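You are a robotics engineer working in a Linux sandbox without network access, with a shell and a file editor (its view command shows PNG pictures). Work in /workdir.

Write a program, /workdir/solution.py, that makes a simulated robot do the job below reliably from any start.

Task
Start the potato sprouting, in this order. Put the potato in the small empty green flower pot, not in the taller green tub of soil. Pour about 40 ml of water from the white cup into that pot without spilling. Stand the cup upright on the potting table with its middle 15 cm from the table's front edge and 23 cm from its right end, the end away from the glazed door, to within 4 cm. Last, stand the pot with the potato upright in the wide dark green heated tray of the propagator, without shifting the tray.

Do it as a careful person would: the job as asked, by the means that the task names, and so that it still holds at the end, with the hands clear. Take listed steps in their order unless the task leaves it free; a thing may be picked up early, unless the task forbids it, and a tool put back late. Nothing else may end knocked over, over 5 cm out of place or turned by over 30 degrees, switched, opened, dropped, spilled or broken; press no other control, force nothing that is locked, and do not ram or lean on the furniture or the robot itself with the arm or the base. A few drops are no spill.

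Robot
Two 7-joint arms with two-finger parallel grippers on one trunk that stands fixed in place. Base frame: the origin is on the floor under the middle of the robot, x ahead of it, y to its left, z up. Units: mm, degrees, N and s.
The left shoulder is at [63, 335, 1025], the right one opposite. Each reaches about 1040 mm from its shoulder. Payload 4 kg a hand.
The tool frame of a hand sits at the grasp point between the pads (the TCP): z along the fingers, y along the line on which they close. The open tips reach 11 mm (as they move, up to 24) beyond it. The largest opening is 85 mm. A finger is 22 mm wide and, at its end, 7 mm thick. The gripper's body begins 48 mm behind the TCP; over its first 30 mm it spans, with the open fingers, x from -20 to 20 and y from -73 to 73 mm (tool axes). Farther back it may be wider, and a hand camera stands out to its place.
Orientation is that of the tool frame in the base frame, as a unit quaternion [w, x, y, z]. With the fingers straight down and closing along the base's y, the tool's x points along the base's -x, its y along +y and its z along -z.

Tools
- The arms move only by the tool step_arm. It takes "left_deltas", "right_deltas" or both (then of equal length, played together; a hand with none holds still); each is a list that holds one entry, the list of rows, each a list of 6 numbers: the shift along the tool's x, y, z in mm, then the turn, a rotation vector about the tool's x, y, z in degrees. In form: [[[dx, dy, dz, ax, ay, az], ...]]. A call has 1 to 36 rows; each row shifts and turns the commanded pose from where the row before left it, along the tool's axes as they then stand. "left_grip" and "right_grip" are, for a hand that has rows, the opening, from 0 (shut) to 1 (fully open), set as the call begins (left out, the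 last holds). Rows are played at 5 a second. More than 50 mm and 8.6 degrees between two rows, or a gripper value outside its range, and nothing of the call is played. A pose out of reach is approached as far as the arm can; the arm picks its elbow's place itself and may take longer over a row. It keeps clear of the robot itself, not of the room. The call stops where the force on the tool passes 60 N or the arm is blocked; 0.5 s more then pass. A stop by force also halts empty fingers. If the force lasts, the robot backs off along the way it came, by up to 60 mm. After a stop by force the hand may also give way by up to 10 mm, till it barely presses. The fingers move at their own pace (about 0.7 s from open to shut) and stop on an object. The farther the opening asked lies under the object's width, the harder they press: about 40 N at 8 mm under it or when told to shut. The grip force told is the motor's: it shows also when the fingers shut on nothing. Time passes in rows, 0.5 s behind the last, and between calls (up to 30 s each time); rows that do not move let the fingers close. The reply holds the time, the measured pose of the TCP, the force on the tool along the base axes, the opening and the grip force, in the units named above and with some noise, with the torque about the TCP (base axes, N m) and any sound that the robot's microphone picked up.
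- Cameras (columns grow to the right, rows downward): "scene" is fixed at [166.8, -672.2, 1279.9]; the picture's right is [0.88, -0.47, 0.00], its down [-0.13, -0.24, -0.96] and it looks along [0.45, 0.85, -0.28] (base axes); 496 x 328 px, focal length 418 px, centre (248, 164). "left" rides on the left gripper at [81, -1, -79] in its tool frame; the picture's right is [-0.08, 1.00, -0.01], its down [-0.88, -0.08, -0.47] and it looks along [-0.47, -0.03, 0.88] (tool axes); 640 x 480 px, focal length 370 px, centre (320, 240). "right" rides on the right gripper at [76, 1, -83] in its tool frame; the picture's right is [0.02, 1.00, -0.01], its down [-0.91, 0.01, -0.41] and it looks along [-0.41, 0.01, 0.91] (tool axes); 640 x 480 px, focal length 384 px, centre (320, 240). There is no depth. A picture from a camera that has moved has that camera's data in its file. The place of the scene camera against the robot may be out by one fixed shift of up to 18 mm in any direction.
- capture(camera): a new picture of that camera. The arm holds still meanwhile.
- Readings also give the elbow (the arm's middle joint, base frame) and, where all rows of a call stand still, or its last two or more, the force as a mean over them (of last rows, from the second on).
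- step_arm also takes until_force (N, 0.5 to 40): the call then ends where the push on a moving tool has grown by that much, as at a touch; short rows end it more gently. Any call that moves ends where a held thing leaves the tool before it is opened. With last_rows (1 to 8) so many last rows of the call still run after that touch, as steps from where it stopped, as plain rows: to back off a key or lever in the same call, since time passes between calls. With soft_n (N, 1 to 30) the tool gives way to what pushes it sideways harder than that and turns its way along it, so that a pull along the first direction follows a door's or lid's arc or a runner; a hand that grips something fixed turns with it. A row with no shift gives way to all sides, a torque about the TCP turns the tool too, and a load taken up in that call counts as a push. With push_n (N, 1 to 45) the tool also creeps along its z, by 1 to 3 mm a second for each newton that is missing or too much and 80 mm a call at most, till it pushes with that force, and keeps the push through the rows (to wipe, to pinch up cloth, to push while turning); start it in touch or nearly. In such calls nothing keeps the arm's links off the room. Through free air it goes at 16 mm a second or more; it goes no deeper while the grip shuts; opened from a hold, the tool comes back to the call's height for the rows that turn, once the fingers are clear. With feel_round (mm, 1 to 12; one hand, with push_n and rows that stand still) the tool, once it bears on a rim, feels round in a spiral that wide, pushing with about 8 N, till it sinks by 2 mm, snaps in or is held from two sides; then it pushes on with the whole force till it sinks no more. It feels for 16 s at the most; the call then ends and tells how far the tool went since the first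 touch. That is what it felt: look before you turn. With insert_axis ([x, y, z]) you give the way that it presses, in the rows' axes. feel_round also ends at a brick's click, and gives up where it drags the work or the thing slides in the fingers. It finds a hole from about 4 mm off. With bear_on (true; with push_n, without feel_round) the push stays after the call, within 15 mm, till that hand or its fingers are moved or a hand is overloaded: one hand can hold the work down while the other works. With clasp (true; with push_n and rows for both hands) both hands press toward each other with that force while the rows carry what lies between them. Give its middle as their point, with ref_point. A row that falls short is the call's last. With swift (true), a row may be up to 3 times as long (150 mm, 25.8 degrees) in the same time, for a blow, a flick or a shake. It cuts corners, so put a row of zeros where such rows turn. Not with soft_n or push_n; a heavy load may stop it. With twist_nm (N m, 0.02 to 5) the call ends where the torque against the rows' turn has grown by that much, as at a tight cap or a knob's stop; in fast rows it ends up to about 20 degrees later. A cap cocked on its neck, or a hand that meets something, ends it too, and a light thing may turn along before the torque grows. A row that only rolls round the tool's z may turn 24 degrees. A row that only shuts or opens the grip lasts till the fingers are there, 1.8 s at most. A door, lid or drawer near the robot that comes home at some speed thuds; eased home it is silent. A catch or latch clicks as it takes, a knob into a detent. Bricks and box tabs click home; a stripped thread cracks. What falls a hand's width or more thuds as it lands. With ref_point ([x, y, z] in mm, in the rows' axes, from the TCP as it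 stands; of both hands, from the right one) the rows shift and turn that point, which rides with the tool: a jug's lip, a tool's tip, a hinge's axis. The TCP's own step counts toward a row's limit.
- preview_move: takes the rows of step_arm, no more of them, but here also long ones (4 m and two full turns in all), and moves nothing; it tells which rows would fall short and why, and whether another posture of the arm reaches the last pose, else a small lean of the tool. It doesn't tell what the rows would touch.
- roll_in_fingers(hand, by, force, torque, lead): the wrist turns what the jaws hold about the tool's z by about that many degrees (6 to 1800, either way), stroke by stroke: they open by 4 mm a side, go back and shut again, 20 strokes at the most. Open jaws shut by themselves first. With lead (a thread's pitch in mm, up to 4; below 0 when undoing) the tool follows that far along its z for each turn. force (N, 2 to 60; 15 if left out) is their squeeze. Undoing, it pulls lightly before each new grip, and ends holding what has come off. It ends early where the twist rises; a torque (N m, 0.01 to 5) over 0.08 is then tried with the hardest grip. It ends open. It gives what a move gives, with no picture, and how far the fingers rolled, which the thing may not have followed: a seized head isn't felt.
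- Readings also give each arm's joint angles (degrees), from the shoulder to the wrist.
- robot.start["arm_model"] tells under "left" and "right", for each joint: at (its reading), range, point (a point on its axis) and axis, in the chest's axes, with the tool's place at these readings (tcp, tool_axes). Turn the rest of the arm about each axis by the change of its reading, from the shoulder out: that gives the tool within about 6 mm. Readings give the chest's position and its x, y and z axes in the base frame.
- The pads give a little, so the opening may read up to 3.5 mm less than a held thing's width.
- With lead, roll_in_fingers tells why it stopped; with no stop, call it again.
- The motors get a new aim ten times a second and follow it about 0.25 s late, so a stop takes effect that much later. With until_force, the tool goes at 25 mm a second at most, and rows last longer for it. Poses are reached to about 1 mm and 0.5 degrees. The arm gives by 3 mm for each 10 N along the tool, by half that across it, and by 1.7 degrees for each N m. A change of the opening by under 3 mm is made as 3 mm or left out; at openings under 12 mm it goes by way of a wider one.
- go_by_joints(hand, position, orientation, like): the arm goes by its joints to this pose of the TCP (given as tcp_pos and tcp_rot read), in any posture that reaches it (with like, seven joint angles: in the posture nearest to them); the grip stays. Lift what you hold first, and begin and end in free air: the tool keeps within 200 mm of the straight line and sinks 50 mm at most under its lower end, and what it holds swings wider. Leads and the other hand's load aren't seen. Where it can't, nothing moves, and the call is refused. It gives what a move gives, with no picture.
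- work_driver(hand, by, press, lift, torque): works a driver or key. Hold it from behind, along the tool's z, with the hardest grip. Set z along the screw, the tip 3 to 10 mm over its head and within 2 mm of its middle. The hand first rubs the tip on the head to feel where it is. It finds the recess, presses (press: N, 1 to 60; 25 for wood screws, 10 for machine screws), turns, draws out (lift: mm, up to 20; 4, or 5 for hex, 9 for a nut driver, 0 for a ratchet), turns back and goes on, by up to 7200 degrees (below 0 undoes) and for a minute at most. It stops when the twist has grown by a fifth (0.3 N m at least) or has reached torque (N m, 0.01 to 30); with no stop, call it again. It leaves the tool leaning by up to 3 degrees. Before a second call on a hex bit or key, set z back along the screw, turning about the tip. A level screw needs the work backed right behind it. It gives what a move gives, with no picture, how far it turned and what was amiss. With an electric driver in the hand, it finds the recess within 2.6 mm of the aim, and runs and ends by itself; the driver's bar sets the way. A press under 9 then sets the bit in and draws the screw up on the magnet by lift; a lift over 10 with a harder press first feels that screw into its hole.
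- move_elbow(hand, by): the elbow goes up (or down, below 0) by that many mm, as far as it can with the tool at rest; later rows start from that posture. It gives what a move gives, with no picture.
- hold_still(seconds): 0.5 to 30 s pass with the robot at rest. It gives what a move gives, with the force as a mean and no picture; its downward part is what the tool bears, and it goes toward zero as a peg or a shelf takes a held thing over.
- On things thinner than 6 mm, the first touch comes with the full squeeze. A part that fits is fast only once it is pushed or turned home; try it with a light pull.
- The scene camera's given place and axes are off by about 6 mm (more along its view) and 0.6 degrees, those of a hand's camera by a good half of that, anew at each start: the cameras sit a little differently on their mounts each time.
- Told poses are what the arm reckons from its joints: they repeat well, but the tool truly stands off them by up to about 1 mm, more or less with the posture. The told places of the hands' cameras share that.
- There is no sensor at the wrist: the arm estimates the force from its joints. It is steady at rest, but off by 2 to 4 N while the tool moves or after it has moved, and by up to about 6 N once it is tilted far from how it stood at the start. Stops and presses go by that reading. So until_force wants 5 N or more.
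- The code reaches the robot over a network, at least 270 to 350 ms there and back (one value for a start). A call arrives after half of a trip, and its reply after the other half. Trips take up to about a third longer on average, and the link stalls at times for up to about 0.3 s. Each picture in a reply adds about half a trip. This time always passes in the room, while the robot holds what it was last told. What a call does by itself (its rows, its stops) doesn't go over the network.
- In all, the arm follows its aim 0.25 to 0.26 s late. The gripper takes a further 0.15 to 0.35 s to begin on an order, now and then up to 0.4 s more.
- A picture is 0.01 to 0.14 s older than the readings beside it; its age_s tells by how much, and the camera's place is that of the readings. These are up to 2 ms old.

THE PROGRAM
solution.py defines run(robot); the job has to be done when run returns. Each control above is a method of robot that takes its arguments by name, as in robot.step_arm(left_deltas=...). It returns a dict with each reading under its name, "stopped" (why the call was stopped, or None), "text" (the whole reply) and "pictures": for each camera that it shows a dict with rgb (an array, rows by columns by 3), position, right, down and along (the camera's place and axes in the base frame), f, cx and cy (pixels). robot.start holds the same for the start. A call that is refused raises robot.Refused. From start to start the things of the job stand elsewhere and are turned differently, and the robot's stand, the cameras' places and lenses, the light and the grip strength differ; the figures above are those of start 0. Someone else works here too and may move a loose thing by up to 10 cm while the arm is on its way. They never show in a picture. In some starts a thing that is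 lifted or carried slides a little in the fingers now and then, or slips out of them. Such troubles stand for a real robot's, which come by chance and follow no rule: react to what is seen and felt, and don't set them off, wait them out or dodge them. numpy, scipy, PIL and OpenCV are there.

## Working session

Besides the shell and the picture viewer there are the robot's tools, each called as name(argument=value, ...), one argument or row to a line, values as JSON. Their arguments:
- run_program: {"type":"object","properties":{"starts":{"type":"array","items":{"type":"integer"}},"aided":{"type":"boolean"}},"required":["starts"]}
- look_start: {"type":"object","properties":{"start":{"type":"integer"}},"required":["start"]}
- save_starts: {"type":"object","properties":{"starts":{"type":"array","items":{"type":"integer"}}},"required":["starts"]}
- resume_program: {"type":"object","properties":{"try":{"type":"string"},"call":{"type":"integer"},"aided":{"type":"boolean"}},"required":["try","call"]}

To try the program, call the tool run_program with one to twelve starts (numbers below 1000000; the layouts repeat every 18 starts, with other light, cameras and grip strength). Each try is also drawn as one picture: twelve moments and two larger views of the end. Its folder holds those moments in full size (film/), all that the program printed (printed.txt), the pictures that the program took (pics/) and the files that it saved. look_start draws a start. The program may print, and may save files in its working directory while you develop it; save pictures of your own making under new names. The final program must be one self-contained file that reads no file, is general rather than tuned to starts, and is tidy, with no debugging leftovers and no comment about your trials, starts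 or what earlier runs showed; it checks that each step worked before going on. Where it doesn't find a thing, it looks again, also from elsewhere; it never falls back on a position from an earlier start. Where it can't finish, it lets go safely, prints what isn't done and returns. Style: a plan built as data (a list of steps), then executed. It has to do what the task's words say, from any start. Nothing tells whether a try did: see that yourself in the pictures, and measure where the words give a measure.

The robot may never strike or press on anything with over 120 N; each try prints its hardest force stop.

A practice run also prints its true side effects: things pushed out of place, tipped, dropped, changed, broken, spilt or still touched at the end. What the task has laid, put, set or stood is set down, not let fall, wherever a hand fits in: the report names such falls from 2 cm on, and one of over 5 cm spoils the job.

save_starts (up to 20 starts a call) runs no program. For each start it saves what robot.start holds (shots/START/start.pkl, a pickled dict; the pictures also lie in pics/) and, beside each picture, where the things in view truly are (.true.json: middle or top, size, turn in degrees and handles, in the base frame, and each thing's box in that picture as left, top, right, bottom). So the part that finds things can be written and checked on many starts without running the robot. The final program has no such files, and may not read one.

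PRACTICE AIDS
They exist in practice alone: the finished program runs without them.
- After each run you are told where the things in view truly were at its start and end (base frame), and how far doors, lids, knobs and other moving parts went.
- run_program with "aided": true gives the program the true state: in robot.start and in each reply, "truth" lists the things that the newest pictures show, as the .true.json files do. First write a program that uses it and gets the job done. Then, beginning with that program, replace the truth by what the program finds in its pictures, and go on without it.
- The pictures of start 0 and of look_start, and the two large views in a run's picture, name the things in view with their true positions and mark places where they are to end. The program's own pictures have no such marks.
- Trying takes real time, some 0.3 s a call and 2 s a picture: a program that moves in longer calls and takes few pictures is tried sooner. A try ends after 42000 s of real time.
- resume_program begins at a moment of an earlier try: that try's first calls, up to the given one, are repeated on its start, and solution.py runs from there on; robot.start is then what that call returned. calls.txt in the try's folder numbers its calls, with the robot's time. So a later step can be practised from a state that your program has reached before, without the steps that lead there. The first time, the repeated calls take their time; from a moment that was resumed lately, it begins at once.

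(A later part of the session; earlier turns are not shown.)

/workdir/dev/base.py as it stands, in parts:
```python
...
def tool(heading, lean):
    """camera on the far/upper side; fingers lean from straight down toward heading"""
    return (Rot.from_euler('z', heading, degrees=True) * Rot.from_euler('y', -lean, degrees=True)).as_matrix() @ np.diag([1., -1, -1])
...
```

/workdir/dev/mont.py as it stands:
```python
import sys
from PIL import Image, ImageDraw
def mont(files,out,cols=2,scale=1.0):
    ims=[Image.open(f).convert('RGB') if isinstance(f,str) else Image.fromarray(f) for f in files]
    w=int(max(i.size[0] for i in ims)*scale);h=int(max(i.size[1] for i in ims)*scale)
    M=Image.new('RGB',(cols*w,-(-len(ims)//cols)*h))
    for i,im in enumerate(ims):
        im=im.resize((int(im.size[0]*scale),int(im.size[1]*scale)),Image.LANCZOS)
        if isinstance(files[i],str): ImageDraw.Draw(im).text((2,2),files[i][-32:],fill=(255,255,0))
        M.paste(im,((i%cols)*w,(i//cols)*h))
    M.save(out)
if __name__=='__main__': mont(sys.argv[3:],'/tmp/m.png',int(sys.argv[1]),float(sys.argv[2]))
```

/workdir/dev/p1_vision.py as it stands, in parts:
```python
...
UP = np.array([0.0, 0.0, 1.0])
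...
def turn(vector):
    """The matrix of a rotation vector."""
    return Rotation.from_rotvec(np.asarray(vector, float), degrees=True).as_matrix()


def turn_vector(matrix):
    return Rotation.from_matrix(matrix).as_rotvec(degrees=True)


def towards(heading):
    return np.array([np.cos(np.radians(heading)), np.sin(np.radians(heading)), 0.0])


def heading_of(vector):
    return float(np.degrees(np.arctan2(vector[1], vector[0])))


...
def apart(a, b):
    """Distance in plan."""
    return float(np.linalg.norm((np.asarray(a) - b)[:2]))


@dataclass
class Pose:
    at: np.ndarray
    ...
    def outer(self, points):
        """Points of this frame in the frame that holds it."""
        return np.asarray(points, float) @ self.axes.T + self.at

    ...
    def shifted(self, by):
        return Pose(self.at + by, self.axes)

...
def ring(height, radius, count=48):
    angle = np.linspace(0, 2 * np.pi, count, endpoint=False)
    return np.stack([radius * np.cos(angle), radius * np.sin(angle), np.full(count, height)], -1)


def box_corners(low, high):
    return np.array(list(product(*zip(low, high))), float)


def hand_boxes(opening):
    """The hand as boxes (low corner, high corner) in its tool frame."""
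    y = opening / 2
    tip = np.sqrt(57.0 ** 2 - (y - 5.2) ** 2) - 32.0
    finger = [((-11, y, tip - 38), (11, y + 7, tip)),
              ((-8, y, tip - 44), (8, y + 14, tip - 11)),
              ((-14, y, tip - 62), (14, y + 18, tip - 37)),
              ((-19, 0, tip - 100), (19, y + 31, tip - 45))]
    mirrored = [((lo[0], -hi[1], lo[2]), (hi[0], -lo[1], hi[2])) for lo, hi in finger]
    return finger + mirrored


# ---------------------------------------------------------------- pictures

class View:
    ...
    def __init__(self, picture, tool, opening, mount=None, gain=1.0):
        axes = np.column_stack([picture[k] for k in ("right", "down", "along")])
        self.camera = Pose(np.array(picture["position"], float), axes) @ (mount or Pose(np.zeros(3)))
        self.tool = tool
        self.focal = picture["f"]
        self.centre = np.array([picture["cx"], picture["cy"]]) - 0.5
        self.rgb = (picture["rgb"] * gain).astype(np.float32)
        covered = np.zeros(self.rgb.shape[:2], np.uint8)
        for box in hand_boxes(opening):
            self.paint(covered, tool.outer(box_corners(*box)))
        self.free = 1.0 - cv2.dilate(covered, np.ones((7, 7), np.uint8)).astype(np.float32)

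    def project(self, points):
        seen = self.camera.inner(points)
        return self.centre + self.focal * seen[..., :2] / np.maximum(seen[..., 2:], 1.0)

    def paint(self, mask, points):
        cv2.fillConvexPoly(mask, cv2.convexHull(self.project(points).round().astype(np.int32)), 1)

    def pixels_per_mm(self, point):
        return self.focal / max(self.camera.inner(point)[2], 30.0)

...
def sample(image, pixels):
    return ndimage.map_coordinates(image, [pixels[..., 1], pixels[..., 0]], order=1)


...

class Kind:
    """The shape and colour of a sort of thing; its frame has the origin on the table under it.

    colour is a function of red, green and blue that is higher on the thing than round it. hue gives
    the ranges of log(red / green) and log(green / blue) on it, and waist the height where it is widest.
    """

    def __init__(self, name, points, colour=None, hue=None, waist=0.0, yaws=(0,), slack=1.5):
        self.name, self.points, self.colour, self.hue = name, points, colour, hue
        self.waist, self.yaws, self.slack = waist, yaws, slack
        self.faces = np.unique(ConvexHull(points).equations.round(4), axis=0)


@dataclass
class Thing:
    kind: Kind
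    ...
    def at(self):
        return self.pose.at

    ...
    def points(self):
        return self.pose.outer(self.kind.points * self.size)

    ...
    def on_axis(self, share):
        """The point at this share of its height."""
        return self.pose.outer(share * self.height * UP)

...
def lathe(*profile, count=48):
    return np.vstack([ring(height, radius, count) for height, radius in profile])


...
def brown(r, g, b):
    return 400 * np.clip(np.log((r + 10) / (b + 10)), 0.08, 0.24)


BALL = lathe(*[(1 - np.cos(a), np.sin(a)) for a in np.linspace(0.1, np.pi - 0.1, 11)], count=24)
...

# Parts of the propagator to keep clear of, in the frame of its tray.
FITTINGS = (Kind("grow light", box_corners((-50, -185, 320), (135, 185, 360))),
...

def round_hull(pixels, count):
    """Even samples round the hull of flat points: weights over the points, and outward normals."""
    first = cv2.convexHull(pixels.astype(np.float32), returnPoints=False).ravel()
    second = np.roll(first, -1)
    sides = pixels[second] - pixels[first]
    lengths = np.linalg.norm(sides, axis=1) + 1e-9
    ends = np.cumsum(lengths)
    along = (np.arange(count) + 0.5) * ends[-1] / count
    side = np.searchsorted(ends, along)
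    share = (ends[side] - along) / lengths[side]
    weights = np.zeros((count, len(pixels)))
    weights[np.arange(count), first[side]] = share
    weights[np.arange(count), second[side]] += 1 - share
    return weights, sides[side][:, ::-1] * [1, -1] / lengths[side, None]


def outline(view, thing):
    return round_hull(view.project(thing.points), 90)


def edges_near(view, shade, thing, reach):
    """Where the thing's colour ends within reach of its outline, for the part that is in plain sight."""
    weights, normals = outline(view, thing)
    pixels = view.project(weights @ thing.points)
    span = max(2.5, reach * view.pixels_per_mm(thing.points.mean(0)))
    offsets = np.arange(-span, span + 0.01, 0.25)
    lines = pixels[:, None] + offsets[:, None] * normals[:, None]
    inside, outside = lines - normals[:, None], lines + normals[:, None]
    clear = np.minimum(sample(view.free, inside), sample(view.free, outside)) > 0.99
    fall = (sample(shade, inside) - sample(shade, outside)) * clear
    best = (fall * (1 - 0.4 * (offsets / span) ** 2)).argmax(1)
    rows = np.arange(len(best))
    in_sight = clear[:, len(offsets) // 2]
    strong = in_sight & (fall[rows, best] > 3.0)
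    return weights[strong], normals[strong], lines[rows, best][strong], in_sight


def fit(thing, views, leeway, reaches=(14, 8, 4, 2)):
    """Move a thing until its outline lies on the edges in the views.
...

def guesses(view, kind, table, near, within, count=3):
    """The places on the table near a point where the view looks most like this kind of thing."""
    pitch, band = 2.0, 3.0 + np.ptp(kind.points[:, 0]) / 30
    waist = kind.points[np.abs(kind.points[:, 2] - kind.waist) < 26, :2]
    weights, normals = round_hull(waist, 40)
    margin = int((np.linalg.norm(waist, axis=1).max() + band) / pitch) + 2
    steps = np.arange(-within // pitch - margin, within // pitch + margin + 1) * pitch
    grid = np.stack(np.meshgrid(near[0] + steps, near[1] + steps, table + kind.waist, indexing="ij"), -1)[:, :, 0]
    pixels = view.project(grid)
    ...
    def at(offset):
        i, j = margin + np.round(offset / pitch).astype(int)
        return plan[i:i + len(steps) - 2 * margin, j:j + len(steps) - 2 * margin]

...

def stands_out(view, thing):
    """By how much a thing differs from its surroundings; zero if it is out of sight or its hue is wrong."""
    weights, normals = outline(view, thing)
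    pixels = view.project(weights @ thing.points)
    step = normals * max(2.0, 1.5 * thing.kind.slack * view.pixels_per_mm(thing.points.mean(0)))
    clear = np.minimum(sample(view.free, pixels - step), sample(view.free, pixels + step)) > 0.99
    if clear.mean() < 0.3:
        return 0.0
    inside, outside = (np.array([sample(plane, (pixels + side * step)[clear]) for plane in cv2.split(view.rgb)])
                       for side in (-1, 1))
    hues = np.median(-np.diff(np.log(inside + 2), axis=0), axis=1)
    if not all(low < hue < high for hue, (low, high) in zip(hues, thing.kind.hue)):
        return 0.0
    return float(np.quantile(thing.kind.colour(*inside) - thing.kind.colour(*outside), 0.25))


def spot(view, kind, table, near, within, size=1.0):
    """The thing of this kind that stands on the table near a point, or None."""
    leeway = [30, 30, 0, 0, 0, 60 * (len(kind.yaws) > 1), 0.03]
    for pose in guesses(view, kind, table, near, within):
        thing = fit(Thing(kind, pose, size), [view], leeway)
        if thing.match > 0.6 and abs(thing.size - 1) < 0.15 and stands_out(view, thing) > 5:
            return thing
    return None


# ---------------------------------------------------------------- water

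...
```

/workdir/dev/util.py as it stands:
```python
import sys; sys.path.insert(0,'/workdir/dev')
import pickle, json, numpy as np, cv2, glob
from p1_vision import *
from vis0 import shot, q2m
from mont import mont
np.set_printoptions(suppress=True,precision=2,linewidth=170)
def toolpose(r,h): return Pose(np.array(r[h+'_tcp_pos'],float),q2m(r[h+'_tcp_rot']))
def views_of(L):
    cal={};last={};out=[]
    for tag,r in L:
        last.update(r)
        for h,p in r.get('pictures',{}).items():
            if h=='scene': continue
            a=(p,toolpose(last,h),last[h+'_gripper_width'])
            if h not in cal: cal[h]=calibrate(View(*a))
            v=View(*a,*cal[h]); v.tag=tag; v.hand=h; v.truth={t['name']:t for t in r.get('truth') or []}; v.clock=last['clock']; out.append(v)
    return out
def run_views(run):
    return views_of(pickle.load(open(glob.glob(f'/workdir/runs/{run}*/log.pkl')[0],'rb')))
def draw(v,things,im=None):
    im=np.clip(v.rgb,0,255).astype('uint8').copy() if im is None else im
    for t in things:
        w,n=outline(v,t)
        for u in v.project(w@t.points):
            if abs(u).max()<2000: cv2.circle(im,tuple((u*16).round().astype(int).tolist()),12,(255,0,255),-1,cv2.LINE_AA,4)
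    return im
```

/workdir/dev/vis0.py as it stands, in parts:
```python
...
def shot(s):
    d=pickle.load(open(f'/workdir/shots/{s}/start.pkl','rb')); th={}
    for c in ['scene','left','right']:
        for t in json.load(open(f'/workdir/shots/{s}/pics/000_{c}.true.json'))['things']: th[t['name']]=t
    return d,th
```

View /tmp/m.png

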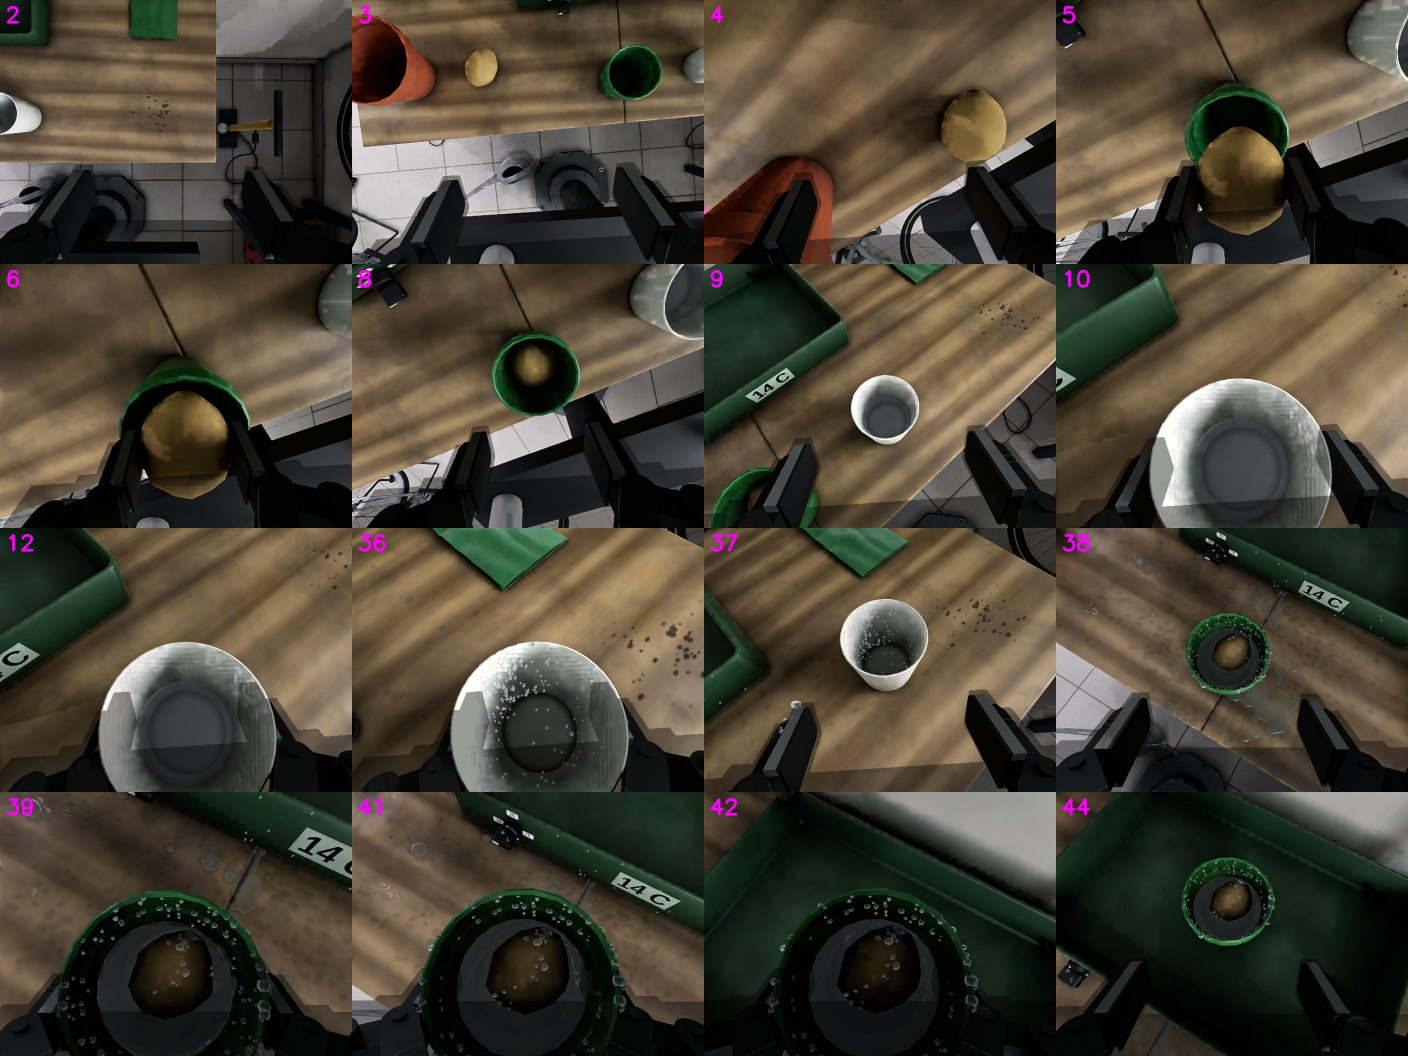

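```bash
cd /workdir; cat > /tmp/b.py <<'E'
import sys,time; sys.path.insert(0,'/workdir/dev')
from util import *
A=[]
for s in range(36):
    d,th=shot(s); t=th['potting table top']; R=turn((t['yaw']+90)*UP)
    A.append([*d['left_tcp_pos'],heading_of(toolpose(d,'left').axes[:,0])%360,toolpose(d,'left').tilt,d['left_joint angles'][6],d['left_elbow'][2],*d['right_tcp_pos'],heading_of(toolpose(d,'right').axes[:,0])%360,d['right_joint angles'][6],d['right_elbow'][2],*(np.array(t['top'])+R@[-110,-500,0])[:2]])
A=np.array(A); print(A[:18].round().astype(int)); print(abs(A[:18]-A[18:]).max(0))
E
python /tmp/b.py; ls runs/006_start0 runs/006_start0/film; tail -5 runs/006_start0/calls.txt | cut -c1-200; grep -E "^(corner|park|flip|over|pre|by pot|carry|set|tilt 74)" runs/006_start0/printed.txt | cut -c1-220
```

```text
[[ 325  189 1217  180  180  152 1446  338 -166 1186  180  150 1445  411 -470]
 [ 344  151 1184  180  180  148 1445  361 -106 1184  180  143 1440  399 -453]
 [ 342  158 1176  180  180  149 1445  353 -131 1176  180  146 1443  386 -456]
 [ 341  160 1183  180  180  149 1445  354 -128 1183  180  145 1443  400 -456]
 [ 357  118 1208  180  180  144 1441  351 -136 1187  180  146 1444  385 -512]
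 [ 344  152 1186  180  180  148 1445  350 -139 1186  180  147 1444  397 -428]
 [ 340  161 1173  180  180  148 1445  340 -161 1221  180  149 1445  349 -481]
 [ 336  170 1215  180  180  150 1445  359 -110 1223  180  144 1439  301 -444]
 [ 391  243 1174  180  180  134 1404  370  -65 1173  180  140 1434  347 -437]
 [ 349  140 1179  180  180  146 1444  333 -175 1179  180  151 1446  337 -495]
 [ 335  171 1217  180  180  150 1445  355 -124 1182  180  145 1443  407 -442]
 [ 332  178 1216  180  180  151 1445  362 -101 1173  180  143 1440  343 -460]
 [ 340  160 1186  180  180  149 1445  337 -166 1186  180  150 1445  278 -456]
 [ 323  193 1223  180  180  152 1446  350 -138 1175  180  147 1444  413 -458]
 [ 324  192 1218  180  180  152 1446  350 -136 1218  180  147 1443  436 -445]
 [ 392  240 1186  180  180  160 1443  367  -81 1185  180  141 1437  388 -453]
 [ 359  112 1190  180  180  143 1441  331 -179 1190  180  151 1446  332 -486]
 [ 331  178 1187  180  180  151 1446  356 -124 1187  180  145 1442  391 -452]]
[ 68.6  424.6   68.2    0.34   0.41 283.2   42.1   24.9   65.5   47.3    0.23   6.9    6.9    0.     1.  ]
runs/006_start0:
calls.txt
film
film.png
log.pkl
pics
printed.txt
solution.py

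runs/006_start0/film:
00_0s.png
01_18s.png
02_37s.png
03_58s.png
04_68s.png
05_80s.png
06_98s.png
07_117s.png
08_136s.png
09_156s.png
10_186s.png
11_206s.png
101 200.3 s step_arm
102 200.6 s capture
103 203.0 s step_arm
104 205.6 s step_arm
105 206.0 s capture
corner right t 5.5 err [-0.4  0.1 -0.1] 0.3 F [-1.6, -1.7, 2.2] w 85.1 0.1 J [ 3 -7 12 90 -2 73  9] E 1442  []
park right t 7.7 err [ 0.7  0.5 -0.3] 0.7 F [2.3, 0.3, 0.3] w 85.1 0.0 J [ -2   0  17  63   0 117  -1] E 1446  []
flip left t 13.3 err [-0.3  0.   0.5] 0.2 F [-1.8, -0.4, 0.5] w 85.1 0.1 J [ 21  -9  -9  95  11  72 -31] E 1440  []
over left t 15.9 err [ 0.6  0.2 -1.2] 0.3 F [-0.1, 0.4, 0.4] w 85.1 0.2 J [10 25  7 80 -3 75 33] E 1405  []
over pot left t 24.3 err [-0.1 -0.1  0.1] 0.3 F [0.0, -0.3, -0.4] w 52.4 28.0 J [ 35  30   4  69  -2  81 -11] E 1389  []
pre left t 36.9 err [-0.1 -0.4 -0.4] 0.3 F [-1.7, -1.2, -2.3] w 85.1 0.1 J [ 79  12  33 116  42   7 -54] E 1436  []
by pot left t 51.2 err [-0.3 -0.8  0.4] 0.4 F [0.2, -2.0, -1.7] w 63.7 23.7 J [ 90  53  48  72  14  72 -99] E 1272  []
tilt 74 left t 86.9 err [-0.3  0.7  0.2] 0.3 F [-1.1, 0.0, -1.9] w 63.7 22.6 J [ 41  18  19 103 -47  43 -48] E 1425  []
carry left t 161.0 err [0.1 0.1 0.6] 0.4 F [-1.5, 0.2, -1.3] w 63.7 23.1 J [ 58  40  10  87  46   6 -58] E 1349  []
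set left t 165.6 err [0.4 0.2 5.1] 0.3 F [0.1, -0.7, 0.9] w 63.7 23.7 J [ 61  42  13  88  46   4 -59] E 1339 stopped in row 18 (left hand): the force on the tool changed []
park left t 176.6 err [-1.3 -0.6 -1.1] 0.4 F [1.1, -0.5, -1.5] w 85.1 0.1 J [ -1  -5  12  83   1 102   3] E 1444  []
pre right t 180.3 err [-1.2  0.4 -0.5] 0.4 F [-0.7, -1.9, 4.1] w 85.1 0.0 J [ 38   7 -12 113  32  25 -44] E 1442  []
carry right t 193.9 err [ 0.5  0.7 -0.1] 0.4 F [-1.9, -1.6, 3.5] w 72.9 24.2 J [ 14  45 -28  64  31  36 -16] E 1322  []
set right t 200.3 err [ 0.5 -0.6 10.2] 0.4 F [-0.7, -1.3, 5.7] w 72.9 24.5 J [ 16  48 -24  69  33  28 -20] E 1309 stopped in row 14 (right hand): the force on the tool change []
```

```bash
cd /workdir; python - <<'E'
import re
s=open('dev/p1_vision.py').read()
a=s.index('def hand_boxes'); b=s.index('# ---------------------------------------------------------------- pictures')
s=s[:a]+'''def finger_boxes(opening):
    """The two fingers as boxes (low corner, high corner) in the tool frame."""
    y = opening / 2
    tip = np.sqrt(57.0 ** 2 - (y - 5.2) ** 2) - 32.0
    finger = [((-11, y, tip - 38), (11, y + 7, tip)),
              ((-8, y, tip - 44), (8, y + 14, tip - 11)),
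              ((-14, y, tip - 62), (14, y + 18, tip - 37)),
              ((-19, y - 4, tip - 100), (19, y + 31, tip - 45))]
    return finger + [((lo[0], -hi[1], lo[2]), (hi[0], -lo[1], hi[2])) for lo, hi in finger]


def hand_points(opening):
    """Points all over the fingers, palm, camera and wrist, in the tool frame."""
    boxes = finger_boxes(opening) + [((-20, -40, -78), (20, 40, -48)), ((30, -30, -125), (108, 30, -62))]
    grids = [list(product(*np.linspace(low, high, 4).T)) for low, high in boxes]
    return np.vstack(grids + [ring(z, 46, 16) for z in range(-80, -360, -25)])


def hand_pose(at, heading, lean):
    """The fingers lean from straight down toward the heading, with the camera on their upper side."""
    return Pose(np.array(at, float), turn(heading * UP) @ turn([0, -lean, 0]) @ np.diag([1.0, -1.0, -1.0]))


def hand_angles(pose):
    heading = heading_of(np.cross(UP, pose.axes[:, 1]))
    return heading, heading_of([-pose.axes[2, 2], pose.axes[:, 2] @ towards(heading)])


def backed(pose, by):
    return pose.shifted(-by * pose.axes[:, 2])


def subdivide(start, way, mm, degrees):
    """Poses along a way, no farther apart than this."""
    for goal in way:
        shift, spin = goal.at - start.at, turn_vector(start.axes.T @ goal.axes)
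        count = int(np.ceil(max(np.linalg.norm(shift) / mm, np.linalg.norm(spin) / degrees) - 1e-6))
        for share in np.linspace(0, 1, count + 1)[1:]:
            yield Pose(start.at + share * shift, start.axes @ turn(share * spin))
        start = goal


'''+s[b:]
s=s.replace('hand_boxes(opening):\n            self.paint','finger_boxes(opening):\n            self.paint')
a=s.index('        covered = np.zeros'); b=s.index('    def project')
s=s[:a]+'''        self.free = np.ones(self.rgb.shape[:2], np.float32)
        for box in finger_boxes(opening):
            self.cover(tool.outer(box_corners(*box)))

'''+s[b:]
a=s.index('    def paint'); b=s.index('    def pixels_per_mm')
s=s[:a]+'''    def cover(self, points):
        """Leave out the part of the picture that a body with these corners hides."""
        hull = cv2.convexHull(self.project(points).round().astype(np.int32))
        cv2.fillConvexPoly(self.free, hull, 0)
        cv2.polylines(self.free, [hull], True, 0, 7)

    def shows(self, points):
        """The share of these points that is in plain sight."""
        return float(sample(self.free, self.project(points)).mean())

'''+s[b:]
s=re.sub(r'TABLE = Kind.*\n','',s)
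a=s.index('def round_hull'); b=s.index('def edges_near')
s=s[:a]+'''def outline(view, thing, count=90):
    """Even samples round a thing's outline: weights over its points, and outward normals in the picture."""
    pixels = view.project(thing.points)
    first = cv2.convexHull(pixels.astype(np.float32), returnPoints=False).ravel()
    second = np.roll(first, -1)
    sides = pixels[second] - pixels[first]
    lengths = np.linalg.norm(sides, axis=1) + 1e-9
    ends = np.cumsum(lengths)
    along = (np.arange(count) + 0.5) * ends[-1] / count
    side = np.searchsorted(ends, along)
    share = (ends[side] - along) / lengths[side]
    weights = np.zeros((count, len(pixels)))
    weights[np.arange(count), first[side]] = share
    weights[np.arange(count), second[side]] += 1 - share
    return weights, sides[side][:, ::-1] * [1, -1] / lengths[side, None]


'''+s[b:]
a=s.index('def guesses'); b=s.index('def stands_out')
s=s[:a]+'''def square_grid(half, pitch):
    steps = np.arange(-(half // pitch), half // pitch + 1) * pitch
    return np.array([(x, y, 0.0) for x, y in product(steps, steps)])


def guesses(view, kind, near, within, count=4):
    """The poses near a point on the table at which the view looks most like this kind of thing."""
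    shade = np.where(view.free > 0, view.shade(kind.colour, 1.5), np.nan)
    shade[[0, -1]] = shade[:, [0, -1]] = np.nan
    band = 3 + np.ptp(kind.points[:, 0]) // 40
    offsets, found = square_grid(40, band), []

    def shade_at(pixels):
        pixels = np.clip(pixels + 0.5, 0, np.array(shade.shape[::-1]) - 1).astype(int)
        return shade[pixels[..., 1], pixels[..., 0]]

    for cell, yaw in product(square_grid(within + 39, 80), kind.yaws):
        thing = Thing(kind, Pose(near + cell, turn(yaw * UP)))
        if view.shows(thing.on_axis(0.5) + offsets) == 0:
            continue
        weights, normals = outline(view, thing, 32)
        pixels = view.project(weights @ thing.points + offsets[:, None])
        step = normals * band * view.pixels_per_mm(thing.on_axis(0.5))
        falls = np.tanh((shade_at(pixels - step) - shade_at(pixels + step)) / kind.contrast)
        scores = np.nansum(falls, 1) / np.maximum(np.isfinite(falls).sum(1), 20)
        found.append((scores.max(), thing.pose.shifted(offsets[scores.argmax()])))
    poses = []
    for score, pose in sorted(found, key=lambda pair: -pair[0]):
        if score > 0.3 and len(poses) < count and all(apart(pose.at, other.at) > 25 for other in poses):
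            poses.append(pose)
    return poses


'''+s[b:]
a=s.index('def spot'); b=s.index('# ---------------------------------------------------------------- water')
s=s[:a]+'''def likeness(view, thing):
    """Above zero if the view bears the thing out; the higher, the better."""
    contrast = stands_out(view, thing) / thing.kind.contrast
    plausible = thing.match > 0.65 and abs(thing.size - 1) < 0.15 and contrast > 0.4
    return (thing.match + 0.3 * min(contrast, 2.0)) * plausible


def best_of(view, kind, poses, size=None):
    """The upright thing of this kind that the view shows at about one of these poses, or None."""
    leeway = [30, 30, 0, 0, 0, 60 * (len(kind.yaws) > 1), 0.03 * (size is None)]
    things = [fit(Thing(kind, pose, size or 1.0), [view], leeway) for pose in poses]
    best = max(things, key=lambda thing: likeness(view, thing), default=None)
    return best if best and likeness(view, best) > 0 else None


def table_corner(view, height):
    """The table's front right corner, with x toward the back and y along the front edge, or None."""
    shade, steps, best = view.shade(brown, 1.2), np.arange(-300, 301, 2.0), (0.0, None)
    grid = square_grid(300, 2).reshape(len(steps), len(steps), 3)
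    for yaw in np.arange(-15, 15.1, 0.5):
        frame = Pose(np.r_[view.camera.at[:2], height], turn(yaw * UP))
        pixels = view.project(frame.outer(grid))
        plan = np.where(sample(view.free, pixels) > 0.99, sample(shade, pixels), np.nan)
        front, end = (np.nansum(np.gradient(plan, axis=axis), 1 - axis) for axis in (0, 1))
        i, j = front.argmax(), end.argmax()
        if min(front[i], end[j]) > 8 and front[i] + end[j] > best[0] and np.nanmean(plan[i:i + 100, j:j + 100]) > 0.7:
            best = front[i] + end[j], frame @ Pose(np.array([steps[i], steps[j], 0.0]))
    return best[1]


'''+s[b:]
s=s.replace("    return 400 * np.clip(np.log((r + 10) / (b + 10)), 0.08, 0.24)","    return np.clip((np.log((r + 10) / (b + 10)) - 0.1) / 0.2, 0, 1)")
a=s.index('class Kind'); b=s.index('@dataclass\nclass Thing')
s=s[:a]+'''class Kind:
    """The shape and colour of a sort of thing; its frame has the origin on the table under it.

    colour is a function of red, green and blue that is higher on the thing than round it, by about
    contrast. hue gives the ranges of log(red / green) and log(green / blue) on it. yaws are the turns
    to try when searching, and slack is how far its true outline may lie from that of the points.
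    """

    def __init__(self, name, points, colour=None, contrast=20.0, hue=None, yaws=(0,), slack=1.5):
        self.name, self.points, self.colour, self.contrast = name, points, colour, contrast
        self.hue, self.yaws, self.slack = hue, yaws, slack
        self.faces = np.unique(ConvexHull(points).equations.round(4), axis=0)


'''+s[b:]
a=s.index('ASKEW ='); b=s.index('# Parts of the prop')
s=s[:a]+'''BASIN = np.vstack([ring(0, 8, 16) + corner for corner in box_corners((-98, -172, 0), (98, 172, 49))])

POTATO = Kind("potato", BALL * [32.5, 26, 24], yellow, 20, ((-0.05, 0.4), (0.2, 1.3)), (0, 45, 90, 135), 2.5)
POT = Kind("pot", lathe((0, 27.2), (30, 32.6), (58, 37.8), (72, 39.7)), green, 30, ((-3, -0.4), (0.3, 2)))
CUP = Kind("cup", lathe((0, 25), (1, 26.8), (3, 27.8), (36, 30.7), (70.3, 33.9)), white, 40,
           ((-0.15, 0.12), (-0.2, 0.15)))
TRAY = Kind("tray", BASIN, green, 20, ((-1.2, -0.2), (0.05, 0.8)), range(-15, 16, 3), 2.5)
CLAY_POT = Kind("clay pot", lathe((0, 41), (87, 57), (108, 60)), red, 25, ((0.4, 2), (0, 1.5)), slack=2.5)
TUB = Kind("tub", lathe((0, 44), (120, 52)), green, 30, ((-3, -0.3), (0.2, 2)), slack=2.5)

'''+s[b:]
open('dev/p1_vision.py','w').write(s)
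E
cat > /tmp/a.py <<'E'
import sys,time; sys.path.insert(0,'/workdir/dev')
from util import *
N={'potato':POTATO,'nursery pot':POT,'degreaser cup':CUP,'clay pot':CLAY_POT,'propagator tray':TRAY}
R={n:[] for n in N}; t0=time.time()
for s in range(36):
    d,th=shot(s); V=views_of([('',d)]); z0=th['potting table top']['top'][2]; w=[]
    for v in V:
        for n,k in N.items():
            c=np.array(th[n].get('centre',th[n].get('top')))
            t=best_of(v,k,guesses(v,k,np.array([560,v.tool.at[1],z0]),400))
            tt=Thing(k,Pose(np.r_[c[:2],z0],turn((th[n]['yaw']+90*(k is TRAY))*UP)))
            vis=(sample(v.free,v.project(outline(v,tt)[0]@tt.points))>.99).mean()
            if t is None:
                if vis>0.6: print('miss',s,v.hand,n,round(vis,2))
                continue
            e=(t.at-c)[:2]; ey=(heading_of(t.pose.axes[:,0])-heading_of(tt.pose.axes[:,0])+90)%180-90
            if np.hypot(*e)>8: print('far',s,v.hand,n,e,round(t.match,2),round(vis,2),round(stands_out(v,t)),round(v.shows(t.points),2)); continue
            R[n].append([*e,ey*(len(k.yaws)>1),t.size,t.match,stands_out(v,t)])
print(time.time()-t0)
for n,r in R.items():
    r=np.array(r); print(n,len(r),'mean',r.mean(0),'sd',r.std(0),'min',r.min(0)[3:])
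v=run_views('006')[2]; t0=time.time(); c=table_corner(v,902); print(c.at,heading_of(c.axes[:,0]),time.time()-t0)
E
python /tmp/a.py
```

```text
far 2 left propagator tray [ 0.59 -8.59] 0.84 0.64 13 0.66
far 3 right propagator tray [12.78 14.11] 0.9 0.61 22 0.62
far 5 right potato [ -59.41 -117.48] 0.76 0.0 11 0.73
miss 6 right propagator tray 0.67
miss 7 right propagator tray 0.79
miss 7 left propagator tray 0.76
far 8 right propagator tray [ 7.46 12.43] 0.78 0.76 11 0.75
far 8 left propagator tray [  8.37 -14.9 ] 0.91 0.71 15 0.59
far 9 right potato [ -97.7  -159.05] 0.7 0.0 10 0.95
far 11 left propagator tray [ 9.25 -7.88] 0.7 0.7 10 0.75
miss 12 right potato 1.0
miss 14 right propagator tray 0.61
far 14 left propagator tray [14.91 -3.45] 0.78 0.67 9 0.5
far 16 left propagator tray [ 13.29 -10.22] 0.72 0.69 9 0.75
far 17 right potato [ 254.46 -684.51] 0.71 0.0 11 0.69
far 18 right potato [ 8.55 -0.01] 0.81 0.34 27 0.36
miss 18 left propagator tray 0.73
miss 19 right propagator tray 0.69
miss 20 left propagator tray 0.76
far 21 right potato [-202.66 -127.4 ] 0.88 0.0 24 0.58
far 22 right propagator tray [ 7.96 13.21] 0.94 0.76 16 0.61
far 24 left propagator tray [11.61 -5.21] 0.67 0.64 8 0.75
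miss 25 right propagator tray 0.74
far 25 left clay pot [-8.02 -6.2 ] 1.0 0.74 56 0.85
miss 25 left propagator tray 0.84
miss 26 right propagator tray 0.77
miss 26 left propagator tray 0.84
far 28 right propagator tray [ 5.72 17.91] 0.86 0.6 8 0.55
far 29 right propagator tray [-5.53  5.95] 0.9 0.46 12 0.62
far 30 right potato [7.7 7.4] 0.76 1.0 25 1.0
miss 30 left propagator tray 0.76
far 31 right potato [-147.38 -154.59] 0.77 0.0 9 0.5
far 32 right propagator tray [ 8.37 11.72] 0.84 0.69 17 0.75
far 35 left propagator tray [16.12 -2.02] 0.67 0.53 8 0.54
97.38961148262024
potato 51 mean [-0.04 -0.08  1.29  1.    0.98 28.87] sd [1.92 2.09 7.78 0.02 0.05 6.38] min [ 0.95  0.78 11.91]
nursery pot 70 mean [-0.11 -0.04  0.    1.    0.99 51.37] sd [1.78 1.58 0.   0.   0.01 8.81] min [ 1.    0.95 30.39]
degreaser cup 70 mean [-1.14  0.4   0.    1.02  1.   63.4 ] sd [ 1.69  1.94  0.    0.    0.01 17.14] min [ 1.01  0.96 23.29]
clay pot 34 mean [-0.21 -0.42  0.    1.    0.98 48.62] sd [2.7  2.31 0.   0.02 0.04 7.18] min [ 0.87  0.86 36.74]
propagator tray 35 mean [ 0.31 -0.18  0.05  1.    0.85 13.95] sd [2.47 2.31 0.39 0.   0.08 3.92] min [0.99 0.69 8.09]
[ 428.6  -465.98  902.  ] 0.5 0.5315287113189697
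```

```bash
cd /workdir; cat > /tmp/b.py <<'E'
import sys,time; sys.path.insert(0,'/workdir/dev')
from util import *
v=run_views('006')[2]; c=table_corner(v,902); im=draw(v,[])
for p in ([0,0,0],[100,0,0],[200,0,0],[0,100,0],[0,200,0],[150,230,0]): cv2.circle(im,tuple(v.project(c.outer(p)).round().astype(int).tolist()),3,(255,0,255),-1)
cv2.circle(im,tuple(v.project([557,-237,902]).round().astype(int).tolist()),3,(0,255,255),-1)
cv2.imwrite('/tmp/m.png',np.hstack([im[...,::-1],cv2.resize(cv2.imread('start0/pics/000_right.png'),(640,480))]))
print(v.camera.at)
E
python /tmp/b.py; ls pics
```

```text
[ 481.86 -381.51 1309.88]
```

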